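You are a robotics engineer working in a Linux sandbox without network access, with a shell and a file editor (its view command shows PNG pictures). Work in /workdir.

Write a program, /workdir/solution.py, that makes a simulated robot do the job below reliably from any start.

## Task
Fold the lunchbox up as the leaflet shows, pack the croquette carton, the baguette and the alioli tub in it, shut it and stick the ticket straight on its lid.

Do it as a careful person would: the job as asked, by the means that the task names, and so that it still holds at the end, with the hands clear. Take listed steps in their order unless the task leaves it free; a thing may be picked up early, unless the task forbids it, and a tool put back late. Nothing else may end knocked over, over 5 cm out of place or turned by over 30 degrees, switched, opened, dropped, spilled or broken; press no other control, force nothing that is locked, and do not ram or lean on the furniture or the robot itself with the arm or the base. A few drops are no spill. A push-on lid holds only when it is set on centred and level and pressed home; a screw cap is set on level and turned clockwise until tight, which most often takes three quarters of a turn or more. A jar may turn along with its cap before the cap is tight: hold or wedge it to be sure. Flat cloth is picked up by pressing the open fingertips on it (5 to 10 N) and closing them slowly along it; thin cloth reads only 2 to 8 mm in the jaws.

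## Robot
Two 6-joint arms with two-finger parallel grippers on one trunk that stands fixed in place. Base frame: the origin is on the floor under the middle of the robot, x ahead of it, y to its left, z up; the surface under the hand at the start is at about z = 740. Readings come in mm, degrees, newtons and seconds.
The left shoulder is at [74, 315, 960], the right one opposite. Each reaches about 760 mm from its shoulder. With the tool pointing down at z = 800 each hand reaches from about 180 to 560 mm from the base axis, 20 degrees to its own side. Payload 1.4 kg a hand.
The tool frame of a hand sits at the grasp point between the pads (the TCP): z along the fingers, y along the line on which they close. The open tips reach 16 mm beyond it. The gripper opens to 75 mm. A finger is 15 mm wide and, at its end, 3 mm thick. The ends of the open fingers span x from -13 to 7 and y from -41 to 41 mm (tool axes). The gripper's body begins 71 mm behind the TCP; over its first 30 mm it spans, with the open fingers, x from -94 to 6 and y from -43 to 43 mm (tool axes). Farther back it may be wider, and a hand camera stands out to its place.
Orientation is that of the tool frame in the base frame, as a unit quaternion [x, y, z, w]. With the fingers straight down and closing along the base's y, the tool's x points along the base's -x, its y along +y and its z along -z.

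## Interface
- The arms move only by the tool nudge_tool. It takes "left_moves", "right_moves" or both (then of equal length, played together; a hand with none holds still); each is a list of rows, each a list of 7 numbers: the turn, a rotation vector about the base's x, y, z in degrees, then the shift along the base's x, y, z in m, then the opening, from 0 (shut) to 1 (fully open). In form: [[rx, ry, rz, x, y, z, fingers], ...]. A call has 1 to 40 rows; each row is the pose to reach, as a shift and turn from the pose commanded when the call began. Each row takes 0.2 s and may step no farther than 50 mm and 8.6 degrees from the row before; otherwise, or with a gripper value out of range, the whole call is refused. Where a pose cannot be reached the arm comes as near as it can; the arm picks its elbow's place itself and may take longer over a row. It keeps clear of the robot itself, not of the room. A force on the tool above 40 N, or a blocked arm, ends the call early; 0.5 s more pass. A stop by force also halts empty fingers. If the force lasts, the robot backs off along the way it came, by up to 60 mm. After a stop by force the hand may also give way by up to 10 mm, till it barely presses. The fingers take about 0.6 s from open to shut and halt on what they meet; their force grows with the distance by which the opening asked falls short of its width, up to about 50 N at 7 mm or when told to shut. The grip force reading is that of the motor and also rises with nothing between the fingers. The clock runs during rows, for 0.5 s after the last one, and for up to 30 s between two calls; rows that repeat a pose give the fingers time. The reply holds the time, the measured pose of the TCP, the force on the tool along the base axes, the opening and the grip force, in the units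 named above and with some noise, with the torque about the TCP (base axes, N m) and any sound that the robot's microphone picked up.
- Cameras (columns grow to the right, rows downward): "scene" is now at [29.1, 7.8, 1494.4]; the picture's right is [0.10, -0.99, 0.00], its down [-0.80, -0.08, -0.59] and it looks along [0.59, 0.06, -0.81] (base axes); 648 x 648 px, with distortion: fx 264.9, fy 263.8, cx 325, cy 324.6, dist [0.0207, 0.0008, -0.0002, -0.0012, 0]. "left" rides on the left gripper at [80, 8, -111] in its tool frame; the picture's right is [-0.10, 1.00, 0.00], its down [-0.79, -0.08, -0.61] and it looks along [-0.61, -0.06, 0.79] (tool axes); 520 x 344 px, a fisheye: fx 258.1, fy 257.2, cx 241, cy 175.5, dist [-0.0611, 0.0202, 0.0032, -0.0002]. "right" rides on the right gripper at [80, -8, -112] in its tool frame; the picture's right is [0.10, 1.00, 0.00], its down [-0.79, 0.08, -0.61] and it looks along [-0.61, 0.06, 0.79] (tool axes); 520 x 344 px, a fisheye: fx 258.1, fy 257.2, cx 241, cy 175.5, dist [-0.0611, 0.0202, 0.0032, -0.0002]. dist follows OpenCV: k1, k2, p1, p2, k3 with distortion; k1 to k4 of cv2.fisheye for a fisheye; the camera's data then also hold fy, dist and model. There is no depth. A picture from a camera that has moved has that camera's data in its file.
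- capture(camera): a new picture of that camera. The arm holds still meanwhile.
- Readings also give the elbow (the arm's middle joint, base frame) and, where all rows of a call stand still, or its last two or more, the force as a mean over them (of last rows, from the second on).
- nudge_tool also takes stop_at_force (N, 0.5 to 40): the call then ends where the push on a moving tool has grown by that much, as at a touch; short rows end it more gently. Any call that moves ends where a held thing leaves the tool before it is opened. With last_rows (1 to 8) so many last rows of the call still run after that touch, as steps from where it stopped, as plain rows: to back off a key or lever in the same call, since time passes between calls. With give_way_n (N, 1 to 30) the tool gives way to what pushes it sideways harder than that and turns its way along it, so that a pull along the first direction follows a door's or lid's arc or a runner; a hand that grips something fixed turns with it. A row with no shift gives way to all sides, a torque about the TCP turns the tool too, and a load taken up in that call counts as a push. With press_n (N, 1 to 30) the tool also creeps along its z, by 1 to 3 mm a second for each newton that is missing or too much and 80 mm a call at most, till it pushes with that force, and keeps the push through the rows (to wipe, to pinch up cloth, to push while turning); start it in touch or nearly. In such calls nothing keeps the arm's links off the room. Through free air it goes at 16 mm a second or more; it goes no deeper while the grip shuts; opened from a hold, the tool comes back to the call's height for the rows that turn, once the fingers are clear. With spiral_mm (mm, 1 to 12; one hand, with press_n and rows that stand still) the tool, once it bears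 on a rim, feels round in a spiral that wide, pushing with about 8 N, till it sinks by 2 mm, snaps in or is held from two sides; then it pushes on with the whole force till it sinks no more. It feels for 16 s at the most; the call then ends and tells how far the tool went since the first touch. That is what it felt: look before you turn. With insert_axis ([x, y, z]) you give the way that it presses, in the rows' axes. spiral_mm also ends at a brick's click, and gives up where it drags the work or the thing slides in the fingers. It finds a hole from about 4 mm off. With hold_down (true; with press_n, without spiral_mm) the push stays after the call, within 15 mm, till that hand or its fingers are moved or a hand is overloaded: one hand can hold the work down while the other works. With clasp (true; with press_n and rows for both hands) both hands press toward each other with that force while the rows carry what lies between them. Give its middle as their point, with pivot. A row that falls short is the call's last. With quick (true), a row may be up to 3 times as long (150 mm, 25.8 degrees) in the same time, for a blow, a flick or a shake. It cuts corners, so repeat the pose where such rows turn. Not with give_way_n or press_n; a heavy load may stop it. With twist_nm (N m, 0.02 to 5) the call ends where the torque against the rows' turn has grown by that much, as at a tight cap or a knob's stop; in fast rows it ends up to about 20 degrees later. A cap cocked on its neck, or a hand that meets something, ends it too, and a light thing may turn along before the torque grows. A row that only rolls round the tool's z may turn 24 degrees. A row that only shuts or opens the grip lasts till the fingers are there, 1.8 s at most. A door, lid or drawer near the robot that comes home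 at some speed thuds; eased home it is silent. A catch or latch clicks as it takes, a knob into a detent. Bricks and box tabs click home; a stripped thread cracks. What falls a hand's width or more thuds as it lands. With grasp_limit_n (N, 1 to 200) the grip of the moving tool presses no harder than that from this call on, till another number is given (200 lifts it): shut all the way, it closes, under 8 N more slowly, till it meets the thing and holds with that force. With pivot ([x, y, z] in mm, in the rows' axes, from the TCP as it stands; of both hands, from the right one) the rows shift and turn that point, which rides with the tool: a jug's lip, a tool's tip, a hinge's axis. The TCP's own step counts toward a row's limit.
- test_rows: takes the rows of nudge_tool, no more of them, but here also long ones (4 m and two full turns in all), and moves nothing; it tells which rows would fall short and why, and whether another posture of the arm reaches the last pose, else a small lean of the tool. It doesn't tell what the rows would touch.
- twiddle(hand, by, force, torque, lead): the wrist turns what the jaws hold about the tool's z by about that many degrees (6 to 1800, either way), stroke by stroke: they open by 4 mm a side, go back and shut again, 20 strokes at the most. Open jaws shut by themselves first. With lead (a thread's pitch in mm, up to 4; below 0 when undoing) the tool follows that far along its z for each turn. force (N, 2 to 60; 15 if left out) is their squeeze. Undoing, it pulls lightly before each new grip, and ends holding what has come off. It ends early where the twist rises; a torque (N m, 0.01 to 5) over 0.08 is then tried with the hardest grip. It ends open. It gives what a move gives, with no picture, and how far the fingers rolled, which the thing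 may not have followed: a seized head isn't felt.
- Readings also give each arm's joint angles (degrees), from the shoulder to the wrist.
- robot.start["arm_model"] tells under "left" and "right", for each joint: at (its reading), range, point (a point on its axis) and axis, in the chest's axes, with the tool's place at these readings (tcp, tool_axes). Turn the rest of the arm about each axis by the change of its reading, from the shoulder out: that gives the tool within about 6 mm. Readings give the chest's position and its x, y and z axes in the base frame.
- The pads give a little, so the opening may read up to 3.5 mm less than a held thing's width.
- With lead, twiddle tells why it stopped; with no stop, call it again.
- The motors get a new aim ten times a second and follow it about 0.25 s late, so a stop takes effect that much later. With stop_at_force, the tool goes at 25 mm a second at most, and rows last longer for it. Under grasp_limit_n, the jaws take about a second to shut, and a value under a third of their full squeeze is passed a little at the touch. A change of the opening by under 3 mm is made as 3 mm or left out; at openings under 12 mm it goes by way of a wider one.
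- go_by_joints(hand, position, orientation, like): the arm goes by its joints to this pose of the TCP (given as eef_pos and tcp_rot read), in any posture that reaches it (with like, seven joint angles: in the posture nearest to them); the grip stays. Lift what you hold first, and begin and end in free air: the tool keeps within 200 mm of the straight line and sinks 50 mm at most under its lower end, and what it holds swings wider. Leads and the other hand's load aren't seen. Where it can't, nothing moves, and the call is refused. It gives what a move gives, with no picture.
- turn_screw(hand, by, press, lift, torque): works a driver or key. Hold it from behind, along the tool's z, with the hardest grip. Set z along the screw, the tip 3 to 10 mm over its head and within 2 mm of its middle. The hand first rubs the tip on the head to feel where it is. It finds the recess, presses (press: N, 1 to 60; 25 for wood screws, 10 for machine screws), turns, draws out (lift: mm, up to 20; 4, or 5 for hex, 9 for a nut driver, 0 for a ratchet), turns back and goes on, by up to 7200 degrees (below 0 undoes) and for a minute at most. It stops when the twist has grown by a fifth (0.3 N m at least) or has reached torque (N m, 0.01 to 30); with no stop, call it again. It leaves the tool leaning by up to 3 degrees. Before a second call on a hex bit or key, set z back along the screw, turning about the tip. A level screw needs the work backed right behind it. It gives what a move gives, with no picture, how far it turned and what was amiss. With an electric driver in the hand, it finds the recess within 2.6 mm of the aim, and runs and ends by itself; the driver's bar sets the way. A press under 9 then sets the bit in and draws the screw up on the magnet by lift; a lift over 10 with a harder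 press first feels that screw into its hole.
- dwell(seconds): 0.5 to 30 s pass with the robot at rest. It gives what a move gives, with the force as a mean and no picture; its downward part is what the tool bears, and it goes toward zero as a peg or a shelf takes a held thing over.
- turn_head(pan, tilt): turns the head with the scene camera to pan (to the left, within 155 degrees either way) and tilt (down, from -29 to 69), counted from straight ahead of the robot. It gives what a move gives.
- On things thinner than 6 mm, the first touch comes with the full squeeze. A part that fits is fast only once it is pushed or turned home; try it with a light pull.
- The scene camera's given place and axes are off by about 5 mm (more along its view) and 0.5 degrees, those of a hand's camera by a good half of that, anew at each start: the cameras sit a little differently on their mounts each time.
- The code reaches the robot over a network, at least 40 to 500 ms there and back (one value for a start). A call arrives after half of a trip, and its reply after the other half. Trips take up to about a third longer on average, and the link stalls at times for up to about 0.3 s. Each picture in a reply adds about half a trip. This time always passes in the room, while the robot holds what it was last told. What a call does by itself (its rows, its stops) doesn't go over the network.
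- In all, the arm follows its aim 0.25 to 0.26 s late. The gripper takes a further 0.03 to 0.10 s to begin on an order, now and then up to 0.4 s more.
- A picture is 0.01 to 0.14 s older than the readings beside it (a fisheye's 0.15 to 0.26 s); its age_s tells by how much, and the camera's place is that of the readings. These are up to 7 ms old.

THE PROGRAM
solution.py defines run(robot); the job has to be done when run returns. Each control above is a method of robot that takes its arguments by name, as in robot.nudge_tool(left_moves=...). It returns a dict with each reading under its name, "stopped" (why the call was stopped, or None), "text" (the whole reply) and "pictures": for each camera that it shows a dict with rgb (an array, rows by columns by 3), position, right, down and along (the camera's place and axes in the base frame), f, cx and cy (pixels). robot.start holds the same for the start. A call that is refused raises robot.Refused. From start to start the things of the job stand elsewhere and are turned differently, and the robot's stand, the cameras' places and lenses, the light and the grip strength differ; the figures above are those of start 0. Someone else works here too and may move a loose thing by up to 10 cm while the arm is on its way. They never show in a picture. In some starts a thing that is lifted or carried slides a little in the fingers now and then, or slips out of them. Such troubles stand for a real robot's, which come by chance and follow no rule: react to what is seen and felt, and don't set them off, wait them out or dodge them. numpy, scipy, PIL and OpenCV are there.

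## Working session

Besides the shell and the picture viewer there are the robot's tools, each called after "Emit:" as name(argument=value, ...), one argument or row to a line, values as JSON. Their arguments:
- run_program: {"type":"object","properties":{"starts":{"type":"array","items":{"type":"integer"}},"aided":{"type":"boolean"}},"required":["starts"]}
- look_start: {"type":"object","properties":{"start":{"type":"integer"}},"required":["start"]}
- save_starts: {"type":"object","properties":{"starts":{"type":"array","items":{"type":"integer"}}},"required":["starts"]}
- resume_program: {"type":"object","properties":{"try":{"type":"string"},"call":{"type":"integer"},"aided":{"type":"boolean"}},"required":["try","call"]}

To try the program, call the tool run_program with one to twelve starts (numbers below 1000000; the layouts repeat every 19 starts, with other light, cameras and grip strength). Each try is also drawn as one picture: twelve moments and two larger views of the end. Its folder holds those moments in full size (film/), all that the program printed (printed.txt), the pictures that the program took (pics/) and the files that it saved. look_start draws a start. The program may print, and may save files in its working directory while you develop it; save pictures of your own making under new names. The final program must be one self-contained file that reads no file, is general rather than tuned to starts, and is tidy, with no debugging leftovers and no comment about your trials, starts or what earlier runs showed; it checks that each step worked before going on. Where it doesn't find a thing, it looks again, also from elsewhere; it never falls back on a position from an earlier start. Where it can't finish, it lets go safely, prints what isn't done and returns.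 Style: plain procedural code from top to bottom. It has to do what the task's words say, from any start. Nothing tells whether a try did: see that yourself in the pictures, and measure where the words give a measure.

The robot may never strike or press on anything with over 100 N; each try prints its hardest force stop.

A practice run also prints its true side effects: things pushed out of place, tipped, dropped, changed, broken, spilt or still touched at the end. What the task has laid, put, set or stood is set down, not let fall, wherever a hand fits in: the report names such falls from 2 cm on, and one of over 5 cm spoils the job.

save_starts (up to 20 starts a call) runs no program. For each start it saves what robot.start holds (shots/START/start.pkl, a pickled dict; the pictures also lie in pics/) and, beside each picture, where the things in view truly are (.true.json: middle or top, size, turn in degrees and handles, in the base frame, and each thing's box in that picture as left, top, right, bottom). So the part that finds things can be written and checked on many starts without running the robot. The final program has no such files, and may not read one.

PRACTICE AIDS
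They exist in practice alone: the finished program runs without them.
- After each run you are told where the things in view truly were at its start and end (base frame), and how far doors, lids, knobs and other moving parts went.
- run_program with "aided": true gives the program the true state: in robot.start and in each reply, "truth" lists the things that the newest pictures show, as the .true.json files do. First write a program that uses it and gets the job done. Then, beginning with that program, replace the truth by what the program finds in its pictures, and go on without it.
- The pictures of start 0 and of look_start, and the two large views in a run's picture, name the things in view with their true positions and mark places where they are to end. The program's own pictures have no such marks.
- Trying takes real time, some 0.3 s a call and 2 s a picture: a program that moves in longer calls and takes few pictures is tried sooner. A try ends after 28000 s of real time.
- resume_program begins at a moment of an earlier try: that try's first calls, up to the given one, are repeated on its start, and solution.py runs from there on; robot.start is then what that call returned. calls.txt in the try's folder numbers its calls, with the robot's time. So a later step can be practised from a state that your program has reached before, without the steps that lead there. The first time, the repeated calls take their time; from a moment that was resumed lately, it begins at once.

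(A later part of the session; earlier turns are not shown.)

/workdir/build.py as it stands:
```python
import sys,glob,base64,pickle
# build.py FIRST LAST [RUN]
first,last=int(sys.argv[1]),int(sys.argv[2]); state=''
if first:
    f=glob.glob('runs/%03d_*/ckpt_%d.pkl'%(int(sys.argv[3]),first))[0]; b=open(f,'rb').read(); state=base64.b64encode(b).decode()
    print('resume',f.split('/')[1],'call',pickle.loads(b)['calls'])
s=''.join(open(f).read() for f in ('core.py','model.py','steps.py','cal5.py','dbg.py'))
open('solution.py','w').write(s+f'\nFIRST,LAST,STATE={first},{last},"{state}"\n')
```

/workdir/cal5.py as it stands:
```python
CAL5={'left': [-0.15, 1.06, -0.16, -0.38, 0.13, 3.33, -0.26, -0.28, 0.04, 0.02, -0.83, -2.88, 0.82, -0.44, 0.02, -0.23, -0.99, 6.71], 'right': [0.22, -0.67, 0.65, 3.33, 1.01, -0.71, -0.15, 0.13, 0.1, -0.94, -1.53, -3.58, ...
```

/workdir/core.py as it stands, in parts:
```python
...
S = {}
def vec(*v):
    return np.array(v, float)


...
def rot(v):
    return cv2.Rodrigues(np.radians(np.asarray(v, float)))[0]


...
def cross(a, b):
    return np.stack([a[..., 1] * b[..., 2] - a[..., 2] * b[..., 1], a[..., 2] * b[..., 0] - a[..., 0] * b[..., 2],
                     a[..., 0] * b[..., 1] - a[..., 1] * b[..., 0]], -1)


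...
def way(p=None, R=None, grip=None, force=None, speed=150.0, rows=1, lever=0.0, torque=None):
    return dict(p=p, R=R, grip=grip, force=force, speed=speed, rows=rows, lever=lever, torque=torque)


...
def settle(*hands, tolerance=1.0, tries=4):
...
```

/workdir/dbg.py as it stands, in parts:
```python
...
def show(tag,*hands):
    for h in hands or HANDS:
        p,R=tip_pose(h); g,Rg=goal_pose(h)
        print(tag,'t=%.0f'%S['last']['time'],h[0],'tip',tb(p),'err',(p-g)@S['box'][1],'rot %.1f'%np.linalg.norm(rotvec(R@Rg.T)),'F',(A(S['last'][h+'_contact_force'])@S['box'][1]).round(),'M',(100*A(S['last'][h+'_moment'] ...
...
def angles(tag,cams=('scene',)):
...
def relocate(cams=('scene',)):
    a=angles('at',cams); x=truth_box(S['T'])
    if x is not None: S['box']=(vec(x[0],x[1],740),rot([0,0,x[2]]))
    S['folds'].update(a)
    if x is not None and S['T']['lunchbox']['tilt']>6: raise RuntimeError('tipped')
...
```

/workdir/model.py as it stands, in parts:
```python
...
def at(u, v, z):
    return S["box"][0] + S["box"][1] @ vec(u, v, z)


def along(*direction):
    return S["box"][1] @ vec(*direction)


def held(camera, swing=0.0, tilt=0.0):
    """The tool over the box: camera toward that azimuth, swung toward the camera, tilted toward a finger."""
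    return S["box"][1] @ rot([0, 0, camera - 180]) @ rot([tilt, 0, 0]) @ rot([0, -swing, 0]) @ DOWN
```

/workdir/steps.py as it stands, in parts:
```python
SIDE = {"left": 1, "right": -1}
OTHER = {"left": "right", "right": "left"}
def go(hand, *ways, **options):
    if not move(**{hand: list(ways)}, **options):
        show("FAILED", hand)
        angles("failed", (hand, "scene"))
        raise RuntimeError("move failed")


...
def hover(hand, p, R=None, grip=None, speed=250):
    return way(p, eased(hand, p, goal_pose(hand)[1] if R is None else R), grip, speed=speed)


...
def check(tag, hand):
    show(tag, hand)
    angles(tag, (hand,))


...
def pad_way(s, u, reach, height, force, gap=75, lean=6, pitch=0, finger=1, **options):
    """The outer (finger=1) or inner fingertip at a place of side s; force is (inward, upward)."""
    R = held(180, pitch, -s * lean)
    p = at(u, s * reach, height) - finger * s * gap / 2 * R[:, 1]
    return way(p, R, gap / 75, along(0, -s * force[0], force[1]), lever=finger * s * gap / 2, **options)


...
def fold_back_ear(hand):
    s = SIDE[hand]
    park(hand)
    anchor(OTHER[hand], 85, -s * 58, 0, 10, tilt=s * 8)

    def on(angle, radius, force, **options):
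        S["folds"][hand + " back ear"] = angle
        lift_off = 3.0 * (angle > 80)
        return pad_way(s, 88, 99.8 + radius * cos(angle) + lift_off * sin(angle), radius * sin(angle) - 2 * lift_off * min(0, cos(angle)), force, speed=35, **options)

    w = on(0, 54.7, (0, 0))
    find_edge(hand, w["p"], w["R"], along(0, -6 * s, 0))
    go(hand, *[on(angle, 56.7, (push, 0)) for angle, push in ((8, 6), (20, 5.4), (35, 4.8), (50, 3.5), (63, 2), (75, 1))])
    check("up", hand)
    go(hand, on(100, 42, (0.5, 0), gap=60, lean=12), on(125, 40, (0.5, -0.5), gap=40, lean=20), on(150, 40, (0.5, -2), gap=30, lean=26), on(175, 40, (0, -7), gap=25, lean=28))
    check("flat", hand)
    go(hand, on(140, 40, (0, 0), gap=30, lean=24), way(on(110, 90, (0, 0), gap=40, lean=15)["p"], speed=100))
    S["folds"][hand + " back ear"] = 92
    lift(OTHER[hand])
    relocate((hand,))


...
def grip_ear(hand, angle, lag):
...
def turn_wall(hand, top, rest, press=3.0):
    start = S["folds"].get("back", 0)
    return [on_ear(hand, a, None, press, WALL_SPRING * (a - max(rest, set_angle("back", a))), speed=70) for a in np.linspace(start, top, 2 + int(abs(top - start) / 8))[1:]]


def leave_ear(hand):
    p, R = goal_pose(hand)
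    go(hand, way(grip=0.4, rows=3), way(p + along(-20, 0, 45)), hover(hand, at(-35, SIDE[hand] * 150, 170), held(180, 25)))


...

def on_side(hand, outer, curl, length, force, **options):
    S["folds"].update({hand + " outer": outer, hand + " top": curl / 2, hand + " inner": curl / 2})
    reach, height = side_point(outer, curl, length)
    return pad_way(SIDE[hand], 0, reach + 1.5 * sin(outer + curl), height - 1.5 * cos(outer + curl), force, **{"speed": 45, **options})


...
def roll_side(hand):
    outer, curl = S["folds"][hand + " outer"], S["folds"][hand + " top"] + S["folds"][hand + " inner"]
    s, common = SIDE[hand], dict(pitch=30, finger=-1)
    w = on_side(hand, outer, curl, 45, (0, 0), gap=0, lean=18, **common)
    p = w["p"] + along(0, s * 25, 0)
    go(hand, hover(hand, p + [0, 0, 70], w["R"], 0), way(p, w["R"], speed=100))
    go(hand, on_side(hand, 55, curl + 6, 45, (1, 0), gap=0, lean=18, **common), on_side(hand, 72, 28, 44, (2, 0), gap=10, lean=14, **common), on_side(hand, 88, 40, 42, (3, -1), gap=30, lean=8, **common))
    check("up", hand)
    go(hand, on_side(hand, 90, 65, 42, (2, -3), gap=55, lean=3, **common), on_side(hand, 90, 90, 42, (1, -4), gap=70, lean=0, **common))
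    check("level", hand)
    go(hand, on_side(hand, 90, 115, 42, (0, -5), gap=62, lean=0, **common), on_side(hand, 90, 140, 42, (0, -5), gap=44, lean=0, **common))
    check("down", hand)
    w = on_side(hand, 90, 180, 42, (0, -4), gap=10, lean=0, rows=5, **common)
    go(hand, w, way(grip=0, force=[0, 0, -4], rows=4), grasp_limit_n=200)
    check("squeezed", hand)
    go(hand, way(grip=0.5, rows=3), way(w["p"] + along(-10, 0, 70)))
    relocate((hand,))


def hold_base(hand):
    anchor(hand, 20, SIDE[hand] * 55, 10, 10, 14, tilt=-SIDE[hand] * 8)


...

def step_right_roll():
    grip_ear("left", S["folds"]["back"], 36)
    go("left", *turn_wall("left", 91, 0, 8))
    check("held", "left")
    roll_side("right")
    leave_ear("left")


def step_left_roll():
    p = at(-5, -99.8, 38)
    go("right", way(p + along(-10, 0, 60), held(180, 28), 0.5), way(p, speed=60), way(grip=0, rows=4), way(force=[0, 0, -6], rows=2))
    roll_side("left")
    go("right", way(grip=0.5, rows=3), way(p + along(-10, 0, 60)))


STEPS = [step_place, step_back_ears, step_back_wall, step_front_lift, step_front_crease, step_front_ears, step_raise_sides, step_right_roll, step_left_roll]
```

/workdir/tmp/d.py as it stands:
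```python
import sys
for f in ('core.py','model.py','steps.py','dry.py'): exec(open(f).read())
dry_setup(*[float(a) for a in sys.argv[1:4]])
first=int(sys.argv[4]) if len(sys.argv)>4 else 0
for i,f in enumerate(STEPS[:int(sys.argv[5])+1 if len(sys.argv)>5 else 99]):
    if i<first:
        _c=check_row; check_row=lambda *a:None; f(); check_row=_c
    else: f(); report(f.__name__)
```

Emit:
resume_program(
  try="046_start5",
  call=169,
  aided=true,
)

```text
start 5: the program ran to its end; ended at 308 s after 55 calls; force stops 0; side effects: none; picture: runs/047_start5/film.png
truly, at the start (base frame, mm): lunchbox middle [352.0, 15.0, 741.0], turned -94.0 degrees; croquette carton middle [649.0, 225.0, 756.0], turned -86.0 degrees; lunchbox inside top [356.0, 14.0, 743.0], turned -94.0 degrees; baguette middle [661.0, 354.0, 755.0], turned 151.0 degrees; alioli tub middle [465.0, 390.0, 762.0], turned 42.0 degrees; ticket middle [598.0, -298.0, 815.0], turned -98.0 degrees; lunchbox left inner wall middle [365.0, 218.0, 741.0], turned to 0.0 degrees (shut 90.0, open 0.0); lunchbox right front ear middle [252.0, -107.0, 741.0], turned to -0.0 degrees (shut 90.0, open 0.0); lunchbox left wall top middle [363.0, 184.0, 741.0], turned to 0.0 degrees (shut 90.0, open 0.0); lunchbox left outer wall middle [361.0, 149.0, 741.0], turned to 0.0 degrees (shut 90.0, open 0.0); lunchbox front wall middle [260.0, 21.0, 741.0], turned to 0.0 degrees (shut 90.0, open 0.0); lunchbox right outer wall middle [343.0, -120.0, 741.0], turned to 0.0 degrees (shut 90.0, open 0.0); lunchbox right wall top middle [341.0, -155.0, 741.0], turned to 0.0 degrees (shut 90.0, open 0.0); lunchbox left back ear middle [452.0, 136.0, 741.0], turned to 0.0 degrees (shut 90.0,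 open 0.0); lunchbox left front ear middle [269.0, 148.0, 741.0], turned to -0.0 degrees (shut 90.0, open 0.0); lunchbox right inner wall middle [339.0, -189.0, 741.0], turned to 0.0 degrees (shut 90.0, open 0.0)
truly, at the end (base frame, mm): lunchbox middle [379.0, -2.0, 741.0], turned -87.0 degrees; croquette carton middle [649.0, 225.0, 756.0], turned -86.0 degrees; lunchbox inside top [383.0, -1.0, 743.0], turned -87.0 degrees; baguette middle [661.0, 354.0, 755.0], turned 151.0 degrees; alioli tub middle [465.0, 390.0, 762.0], turned 42.0 degrees; ticket middle [598.0, -298.0, 815.0], turned -98.0 degrees; lunchbox right inner wall middle [385.0, -122.0, 815.0], turned to 68.6 degrees (shut 90.0, open 0.0); lunchbox right wall top middle [387.0, -146.0, 793.0], turned to 24.9 degrees (shut 90.0, open 0.0); lunchbox right front ear middle [344.0, -105.0, 776.0], turned to 86.4 degrees (shut 90.0, open 0.0); lunchbox right outer wall middle [385.0, -125.0, 766.0], turned to 49.9 degrees (shut 90.0, open 0.0); lunchbox left inner wall middle [370.0, 177.0, 808.0], turned to 1.3 degrees (shut 90.0, open 0.0); lunchbox front wall middle [312.0, -5.0, 772.0], turned to 78.8 degrees (shut 90.0, open 0.0); lunchbox left wall top middle [371.0, 153.0, 783.0], turned to 8.0 degrees (shut 90.0, open 0.0); lunchbox left front ear middle [333.0, 99.0, 776.0], turned to 83.7 degrees (shut 90.0, open 0.0); lunchbox left outer wall middle [372.0, 126.0, 761.0], turned to 38.3 degrees (shut 90.0, open 0.0); lunchbox back wall middle [463.0, 3.0, 763.0], turned to 43.5 degrees (shut 90.0, open 0.0)
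truly, parts that move: lunchbox left inner wall turns from 90 (shut) to 0 (open) degrees: 0 at the start, 0 to 9.5 on the way, 1.3 at the end; lunchbox right front ear turns from 90 (shut) to 0 (open) degrees: -0 at the start, -3.4 to 169.9 on the way, 86.4 at the end; lunchbox left wall top turns from 90 (shut) to 0 (open) degrees: 0 at the start, 0 to 18.7 on the way, 8 at the end; lunchbox left outer wall turns from 90 (shut) to 0 (open) degrees: 0 at the start, 0 to 88 on the way, 38.3 at the end; lunchbox front wall turns from 90 (shut) to 0 (open) degrees: 0 at the start, 0 to 136.5 on the way, 78.8 at the end; lunchbox right outer wall turns from 90 (shut) to 0 (open) degrees: 0 at the start, 0 to 90.5 on the way, 49.9 at the end; lunchbox right wall top turns from 90 (shut) to 0 (open) degrees: 0 at the start, 0 to 54.8 on the way, 24.9 at the end; lunchbox left back ear turns from 90 (shut) to 0 (open) degrees: 0 at the start, 0 to 90 on the way, 89.1 at the end
 back=35 front=79 LFE=88 LI=9 LO=57 LT=18 RBE=90 RFE=86 RT=1
up t=250 l tip [  2.1  51.4 114.6] err [  2.1 -10.5   3.4] rot 2.2 F [-3.  2. -0.] M [ 4. -3. -4.] gap 74.7
  ## up #181 [377.2  -1.4   1.6]  back=35 front=79 LFE=89 LI=6 LO=88 LT=15 RBE=90 RFE=86 RT=1
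  ## at #183 [377.2  -1.4   1.6]  back=35 front=79 LI=1 LO=41 LT=8 RBE=90 RFE=86 RT=1
edge t=268 r tip [  -0.4 -193.2    8.3] err [-0.4  1.8  4.4] rot 0.6 F [-2. -6.  7.] M [-45.  11.   3.] gap 75.0
up t=272 r tip [   0.6 -104.8  122.6] err [0.6 5.5 1.3] rot 1.4 F [-4. -3. -0.] M [-0. -1.  6.] gap 75.0
  ## up #195 [377.   -1.4   1.6]  back=35 front=79 LBE=90 LFE=88 LO=41 LT=8 RFE=86 RI=9 RO=57 RT=18
up t=275 r tip [  1.  -54.6 114.2] err [1.  7.3 3. ] rot 1.5 F [-3. -3. -0.] M [-4. -3.  6.] gap 75.0
  ## up #197 [377.   -1.4   1.6]  back=35 front=79 LBE=90 LFE=88 LO=41 LT=8 RFE=89 RI=7 RO=86 RT=15
  ## at #199 [377.   -1.4   1.6]  back=35 front=79 LBE=90 LFE=88 LI=1 LO=41 LT=8 RI=1 RO=40 RT=8
===== 7 step_right_roll call 201
  ## at #202 [377.   -1.3   1.6]  back=35 front=79 LBE=90 LFE=88 LI=1 LO=41 LT=8 RI=1 RT=8
gripped t=288 l tip [ 68.9 100.5  48.3] err [-2.4  1.2  3.3] rot 0.4 F [-1.  0.  0.] M [ 1.  4. -2.] gap 2.1
  ## gripped #209 [377.3  -0.1   1.9]  back=35 LBE=90 LFE=88 LI=1 LO=40 LT=8 RI=1 RT=8
held t=292 l tip [ 26.4 101.4  33.5] err [-4.5  2.1 -0.5] rot 1.2 F [-4.  1. 13.] M [ -4. -16.   4.] gap 2.1
  ## held #211 [378.4  -0.5   2.1]  back=91 front=79 LBE=90 LFE=88 LI=1 LO=40 LT=8 RI=1
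up t=297 r tip [ -0.8 -88.6 103.9] err [-0.8  4.8  1. ] rot 1.5 F [-3. -5.  1.] M [-0. -4.  2.] gap 29.7
  ## up #214 [378.7  -0.7   1.9]  LBE=90 LFE=89 LI=1 LO=40 LT=8 RFE=91 RI=15 RO=90 RT=24 RW=-4
level t=299 r tip [ -1.  -80.9  69.3] err [-1.  10.4 -1.6] rot 2.3 F [1. 0. 3.] M [10.  2.  1.] gap 69.6
  ## level #216 [378.7  -0.7   1.9]  LBE=90 LFE=89 LI=1 LO=40 LT=8 RBE=90 RFE=92 RI=63 RO=90 RT=31
down t=301 r tip [ -4.1 -85.3  33.1] err [-4.1  5.4 -2.6] rot 1.7 F [1. 1. 4.] M [ 7.  3. -4.] gap 43.8
  ## down #218 [378.7  -0.7   1.9]  LBE=90 LFE=89 LI=1 LO=40 LT=8 RBE=90 RFE=89 RI=118 RO=89 RT=21
squeezed t=303 r tip [ -4.3 -98.7  27. ] err [-4.3  1.2  4.4] rot 1.0 F [-2.  0. 13.] M [-36.  -4.  -6.] gap 8.4
  ## squeezed #220 [379.   -0.3   2.2]  LBE=90 LFE=89 LI=1 LO=40 LT=8 RBE=90 RFE=90 RI=124 RO=90 RT=55
  ## at #222 [381.   -2.    2.8]  LBE=89 LFE=88 LI=1 LO=40 LT=8 RFE=86 RI=69 RO=51 RT=25 RW=-2
  ## at #224 [379.   -1.6   2.9]  back=44 front=79 LFE=84 LI=1 LO=38 LT=8 RFE=86 RI=69 RO=50 RT=25
```

```bash
cd /workdir && python3 tmp/sheet.py 47 rs 4 16 3; grep -n "click\|sound\|>>" runs/047_start5/printed.txt
```

```text
11 pics
```

View /workdir/tmp/a.png

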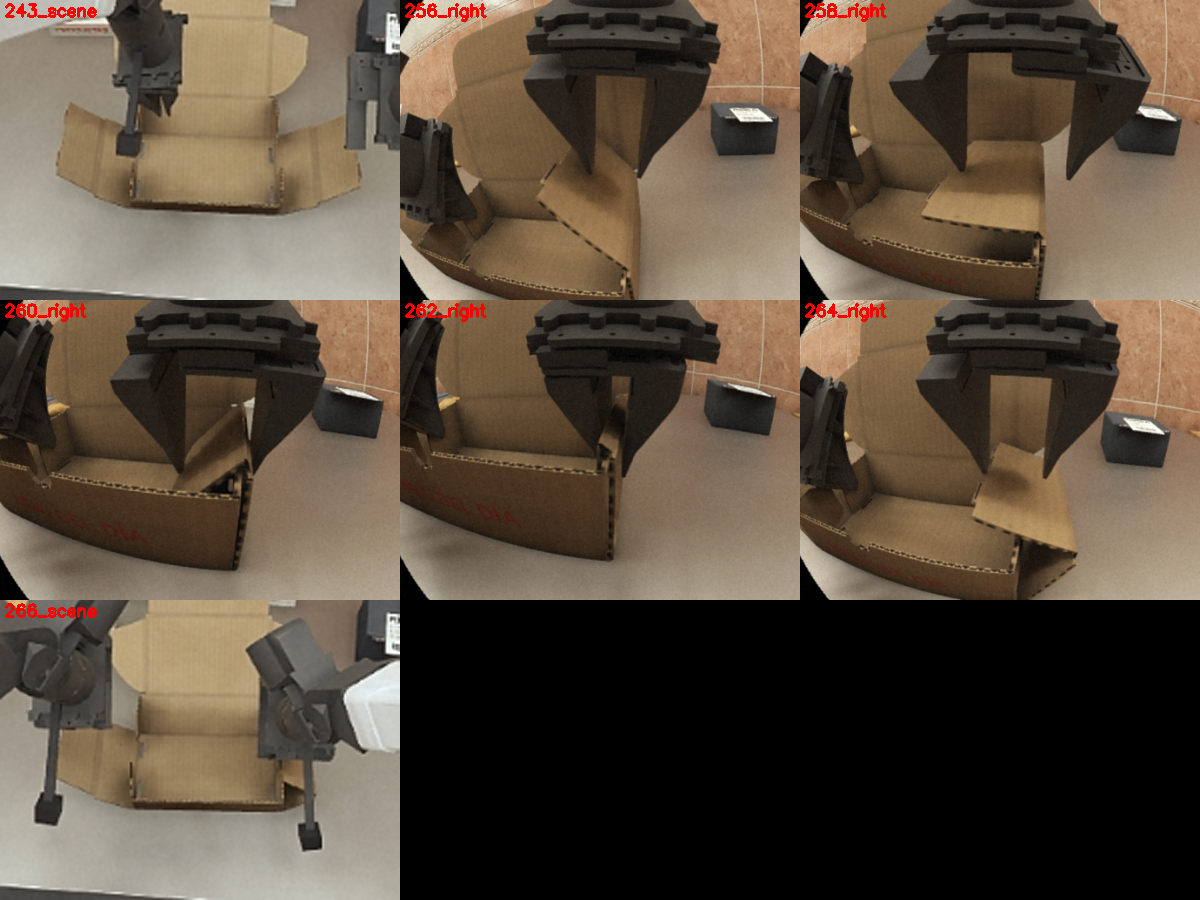

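```bash
cd /workdir; python3 - <<'E'
s=open('steps.py').read()
s=s.replace('''def on_side(hand, outer, curl, length, force, **options):''','''def on_side(hand, outer, curl, length, force, u=0, **options):''').replace("return pad_way(SIDE[hand], 0, reach","return pad_way(SIDE[hand], u, reach")
s=s.replace("dict(pitch=30, finger=-1)","dict(pitch=50, finger=-1, u=28)")
a=s.index('    check("up", hand)\n    go(hand, on_side(hand, 90, 65'); b=s.index('def hold_base')
s=s[:a]+'''    check3("up", hand)
    go(hand, on_side(hand, 90, 65, 42, (1, -2), gap=55, lean=3, **common), on_side(hand, 90, 90, 42, (0, -3), gap=70, lean=0, **common))
    check3("level", hand)
    go(hand, on_side(hand, 90, 115, 42, (0, -4), gap=62, lean=0, **common), on_side(hand, 90, 140, 42, (0, -4), gap=44, lean=0, **common))
    check3("down", hand)
    go(hand, on_side(hand, 90, 165, 42, (0, -4), gap=22, lean=0, **common))
    check3("near", hand)
    R = held(180, 50)
    p = at(28, s * 99.8, 15)

    def pressed(force, grip=None, **options):
        return way(p, R, grip, [0, 0, -force], torque=cross(-0.087 * R[:, 2], vec(0, 0, -force)), **options)

    for force in (8, 16, 24):
        go(hand, pressed(force, 18 / 75, rows=3, speed=25))
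        check3("palm", hand)
    go(hand, pressed(24, 0, rows=4), grasp_limit_n=200)
    check3("squeezed", hand)
    go(hand, pressed(0, rows=2), way(grip=0.5, rows=3), way(p + along(-10, 0, 80)))
    relocate((hand,))


def check3(tag, hand):
    show(tag, hand)
    angles(tag, (hand, OTHER[hand], "scene"))


'''+s[b:]
open('steps.py','w').write(s)
E
python3 tmp/d.py 337 2 -2 7 7; python3 build.py 7 7 47
```

```text
lean 41.99812602448183 radius 41.998605659700004 box [368.   0. 740.]
== step_right_roll t=304 l:[ 26  -3  63 -36  89  26]..[ 46  50 145  71 126  32] r:[ 10 -15 134 -34  87  19]..[ 43  29 158  26 122  33]
     left left front ear 4 finger [31. 99. 34.]
     left left back ear 0 finger [69. 99. 45.]
     right right front ear 0 finger [  28. -100.   15.]
     right right back ear 0 finger [  28. -100.   15.]
     right right outer 0 finger [ 28. -93.  31.]
     right right top 0 rail [  28. -100.   15.]
     right right inner 0 finger [  28. -179.   93.]
     both LIMIT 6 [  31.   99.   34.   28. -100.   15.]
     right PLATE -10 cam [  28. -100.   15.]
resume 047_start5 call 201
```

```bash
cd /workdir && sed -i 's/for force in (8, 16, 24)/for force in (7, 13, 19)/; s/pressed(24, 0, rows=4)/pressed(19, 0, rows=4)/' steps.py && python3 build.py 7 7 47
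```

```text
resume 047_start5 call 201
```

Emit:
resume_program(
  try="047_start5",
  call=201,
  aided=true,
)

```text
start 5: the program crashed; ended at 307 s after 34 calls; force stops 0; side effects: menu box left back ear is still touched; menu box right side is still touched; menu box right inner is still touched; menu box right roll is still touched; picture: runs/048_start5/film.png
truly, at the start (base frame, mm): lunchbox middle [352.0, 15.0, 741.0], turned -94.0 degrees; croquette carton middle [649.0, 225.0, 756.0], turned -86.0 degrees; lunchbox inside top [356.0, 14.0, 743.0], turned -94.0 degrees; baguette middle [661.0, 354.0, 755.0], turned 151.0 degrees; alioli tub middle [465.0, 390.0, 762.0], turned 42.0 degrees; ticket middle [598.0, -298.0, 815.0], turned -98.0 degrees; lunchbox left inner wall middle [365.0, 218.0, 741.0], turned to 0.0 degrees (shut 90.0, open 0.0); lunchbox right front ear middle [252.0, -107.0, 741.0], turned to -0.0 degrees (shut 90.0, open 0.0); lunchbox left wall top middle [363.0, 184.0, 741.0], turned to 0.0 degrees (shut 90.0, open 0.0); lunchbox left outer wall middle [361.0, 149.0, 741.0], turned to 0.0 degrees (shut 90.0, open 0.0); lunchbox front wall middle [260.0, 21.0, 741.0], turned to 0.0 degrees (shut 90.0, open 0.0); lunchbox right outer wall middle [343.0, -120.0, 741.0], turned to 0.0 degrees (shut 90.0, open 0.0); lunchbox right wall top middle [341.0, -155.0, 741.0], turned to 0.0 degrees (shut 90.0, open 0.0); lunchbox left back ear middle [452.0, 136.0, 741.0], turned to 0.0 degrees (shut 90.0, open 0.0); lunchbox left front ear middle [269.0, 148.0, 741.0], turned to -0.0 degrees (shut 90.0, open 0.0); lunchbox right inner wall middle [339.0, -189.0, 741.0], turned to 0.0 degrees (shut 90.0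, open 0.0)
truly, at the end (base frame, mm): lunchbox middle [382.0, -1.0, 741.0], turned -87.0 degrees; croquette carton middle [649.0, 225.0, 756.0], turned -86.0 degrees; lunchbox inside top [386.0, -1.0, 743.0], turned -87.0 degrees; baguette middle [661.0, 354.0, 755.0], turned 151.0 degrees; alioli tub middle [465.0, 390.0, 762.0], turned 42.0 degrees; ticket middle [598.0, -298.0, 815.0], turned -98.0 degrees; lunchbox right inner wall middle [387.0, -92.0, 779.0], turned to 121.9 degrees (shut 90.0, open 0.0); lunchbox right outer wall middle [388.0, -104.0, 773.0], turned to 90.2 degrees (shut 90.0, open 0.0); lunchbox left back ear middle [409.0, 101.0, 771.0], turned to 88.7 degrees (shut 90.0, open 0.0); lunchbox right wall top middle [388.0, -101.0, 807.0], turned to 45.0 degrees (shut 90.0, open 0.0); lunchbox left outer wall middle [374.0, 126.0, 762.0], turned to 40.3 degrees (shut 90.0, open 0.0); lunchbox right front ear middle [349.0, -103.0, 775.0], turned to 89.8 degrees (shut 90.0, open 0.0); lunchbox left front ear middle [337.0, 97.0, 775.0], turned to 88.3 degrees (shut 90.0, open 0.0); lunchbox left wall top middle [373.0, 153.0, 785.0], turned to 8.1 degrees (shut 90.0, open 0.0); lunchbox left inner wall middle [371.0, 175.0, 811.0], turned to 1.3 degrees (shut 90.0, open 0.0); lunchbox left lid wing middle [435.0, 118.0, 865.0], turned to 0.0 degrees (shut 90.0, open 0.0)
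truly, parts that move: lunchbox left inner wall turns from 90 (shut) to 0 (open) degrees: 0 at the start, 0 to 9.5 on the way, 1.3 at the end; lunchbox right front ear turns from 90 (shut) to 0 (open) degrees: -0 at the start, -0 to 91.1 on the way, 89.8 at the end; lunchbox left wall top turns from 90 (shut) to 0 (open) degrees: 0 at the start, 0 to 18.7 on the way, 8.1 at the end; lunchbox left outer wall turns from 90 (shut) to 0 (open) degrees: 0 at the start, 0 to 88 on the way, 40.3 at the end; lunchbox front wall turns from 90 (shut) to 0 (open) degrees: 0 at the start, 0 to 78.8 on the way, 78.7 at the end; lunchbox right outer wall turns from 90 (shut) to 0 (open) degrees: 0 at the start, 0 to 90.4 on the way, 90.2 at the end; lunchbox right wall top turns from 90 (shut) to 0 (open) degrees: 0 at the start, 0 to 45 on the way, 45 at the end; lunchbox left back ear turns from 90 (shut) to 0 (open) degrees: 0 at the start, 0 to 90.1 on the way, 88.7 at the end
ep_right_roll call 201
  ## at #202 [377.   -1.3   1.6]  back=35 front=79 LBE=90 LFE=88 LI=1 LO=41 LT=8 RI=1 RT=8
gripped t=288 l tip [ 70.2 100.2  48.1] err [-1.1  0.9  3.1] rot 0.5 F [-1. -0.  0.] M [5. 3. 1.] gap 2.1
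  ## gripped #209 [377.2  -0.3   1.7]  back=35 LBE=90 LFE=88 LI=1 LO=40 LT=8 RI=1 RT=8
held t=292 l tip [ 26.6 100.8  34.1] err [-4.3  1.5  0.2] rot 1.1 F [-4.  1. 11.] M [ -2. -17.   1.] gap 2.1
  ## held #211 [378.2  -1.    2.1]  back=92 front=79 LBE=90 LFE=88 LI=1 LO=40 LT=8 RI=1
up t=298 r tip [ 28.6 -89.1 105.7] err [0.6 4.4 2.8] rot 1.3 F [-2. -4.  1.] M [ 2. -4. -1.] gap 29.7
  ## up #216 [378.   -0.7   1.7]  LBE=90 LFE=89 LI=1 LO=40 LT=8 RBE=90 RI=16 RO=90 RT=24 RW=-5
level t=300 r tip [ 26.3 -88.6  70.4] err [-1.7  2.8 -0.6] rot 1.0 F [-0. -0.  4.] M [12.  6.  2.] gap 69.6
  ## level #220 [378.   -0.7   1.7]  LBE=90 LFE=89 LI=1 LO=40 LT=8 RFE=91 RI=72 RO=90 RT=26 RW=-3
down t=302 r tip [ 24.3 -87.6  32.2] err [-3.7  3.  -3.5] rot 1.9 F [-0.  1.  4.] M [-1.  3. -3.] gap 43.8
  ## down #224 [378.   -0.7   1.7]  LBE=90 LFE=89 LI=1 LO=40 LT=8 RFE=91 RI=117 RO=90 RT=26
near t=303 r tip [ 26.4 -91.7  29.8] err [-1.6  3.5  4.5] rot 1.0 F [-7. -1. 14.] M [-1. 11. -1.] gap 24.6
  ## near #228 [379.   -1.    2.2]  LBE=90 LFE=88 LI=1 LO=40 LT=8 RFE=90 RI=124 RO=90 RT=34
palm t=305 r tip [ 32.4 -92.8  25.1] err [ 4.4  7.  10.1] rot 2.5 F [-7. -1. 17.] M [-18.  48.  -6.] gap 20.4
  ## palm #232 [381.7  -1.    3.5]  LBE=89 LFE=88 LI=1 LO=40 LT=8 RFE=90 RI=122 RO=90 RT=42
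   >> 307.2 stopped in row 3 (right hand): the held thing left the tool; the commanded pose is now the measured one
FAILED t=307 r tip [ 33.4 -93.6  27.1] err [0. 0. 0.] rot 0.0 F [-3. -0.  8.] M [-22.  75. -14.] gap 18.3
  ## failed #235 [382.   -1.    3.3]  LBE=89 LFE=88 LI=1 LO=40 LT=8 RFE=90 RI=122 RO=90 RT=45
Traceback (most recent call last):
  File "solution.py", line 757, in run
    STEPS[i]()
    ~~~~~~~~^^
  File "solution.py", line 692, in step_right_roll
    roll_side("right")
    ~~~~~~~~~^^^^^^^^^
  File "solution.py", line 647, in roll_side
    go(hand, pressed(force, 18 / 75, rows=3, speed=25))
    ~~^^^^^^^^^^^^^^^^^^^^^^^^^^^^^^^^^^^^^^^^^^^^^^^^^
  File "solution.py", line 305, in go
    raise RuntimeError("move failed")
RuntimeError: move failed
```

```bash
cd /workdir; python3 - <<'E'
s=open('steps.py').read()
s=s.replace("dict(pitch=50, finger=-1, u=28)","dict(pitch=30, finger=-1)")
a=s.index('    go(hand, on_side(hand, 90, 165, 42'); b=s.index('def check3')
s=s[:a]+'''    w = on_side(hand, 90, 180, 42, (0, -4), gap=10, lean=0, rows=5, **common)
    go(hand, w, way(grip=0, force=[0, 0, -4], rows=4), grasp_limit_n=200)
    check3("squeezed", hand)
    go(hand, way(grip=0.5, rows=3), way(w["p"] + along(-10, 0, 70)))
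    relocate((hand,))


'''+s[b:]
a=s.index('def step_right_roll'); b=s.index('def step_left_roll')
s=s[:a]+'''def step_hold_walls():
    grip_ear("right", S["folds"]["back"], 36)
    go("right", *turn_wall("right", 89, 0, 6))
    check("held", "right")
    rest = S["folds"]["front"]

    def on_front(angle, grip=None, press=0.0, **options):
        S["folds"]["front"] = angle
        p = at(-61.5, 99.3, 1.5) + S["box"][1] @ rot([0, angle - 90, 0]) @ vec(73.5, 0, 9.5)
        return way(p, held(180, 125 - angle), grip, along(0.3 * press, 0, -press), **options)

    w = on_front(rest)
    go("left", hover("left", w["p"] + along(-25, 0, 85), w["R"], 0.4), way(w["p"] + along(-15, 0, 45), w["R"]))
    settle("left")
    go("left", on_front(rest, speed=60), way(grip=0, rows=6), grasp_limit_n=5)
    check3("light", "left")
    for angle, press in ((rest + 3, 2), (rest + 7, 3), (90, 4)):
        go("left", on_front(angle, None, press, speed=20))
        check3("drag", "left")
    go("left", on_front(90, 0, 4, rows=3), grasp_limit_n=200)
    check3("tight", "left")
    leave_ear("right")
    check3("alone", "left")


def step_right_roll():
    roll_side("right")
    leave_ear("left")


'''+s[b:]
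s=s.replace("step_raise_sides, step_right_roll","step_raise_sides, step_hold_walls, step_right_roll")
open('steps.py','w').write(s)
E
python3 tmp/d.py 337 2 -2 7 8; python3 build.py 7 8 47
```

```text
lean 41.99812602448183 radius 41.998605659700004 box [368.   0. 740.]
== step_hold_walls t=297 r:[ 25  -3  63 -31  91  23]..[ 45  50 143  71 124  32] l:[34  9 99 -7 93 33]..[ 41  30 132  41 112  36]
     left lid 0 finger [ 20.  55. 130.]
     left tuck 0 finger [ 20.  55. 130.]
     left left front ear 0 finger [12. 99. 11.]
     left left back ear 0 finger [12. 99. 11.]
     left left outer 2 finger [12. 99. 11.]
     left left wing 0 rail [13. 99.  2.]
     right right front ear 7 finger [ 32. -99.  35.]
     right right back ear 0 finger [ 69. -99.  45.]
== step_right_roll t=314 r:[  7  -8 124   1  78  16]..[ 39  24 144  33 109  35] l:[ 32  -3 120  -7 103  30]..[ 41  27 132  41 112  35]
     left left front ear 0 finger [12. 99. 11.]
     left left back ear 0 finger [12. 99. 11.]
     left left outer 2 finger [12. 99. 11.]
     right right front ear 0 finger [ -0. -93.  33.]
     right right back ear 0 finger [  -0. -100.   23.]
     right right outer 0 finger [ -0. -98.  25.]
     right right top 0 finger [ -0. -93.  33.]
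     right right inner 0 finger [  -0. -171.   96.]
resume 047_start5 call 201
```

```bash
cd /workdir && ls && wc -l core.py model.py steps.py dbg.py build.py
```

```text
boxm.py
build.py
cal5.py
core.py
dbg.py
dry.py
e1.py
e2.py
lib0.py
model.py
pics
runs
shots
solution.py
start0
steps.py
tmp
  239 core.py
   55 model.py
  421 steps.py
   55 dbg.py
    8 build.py
  778 total
```

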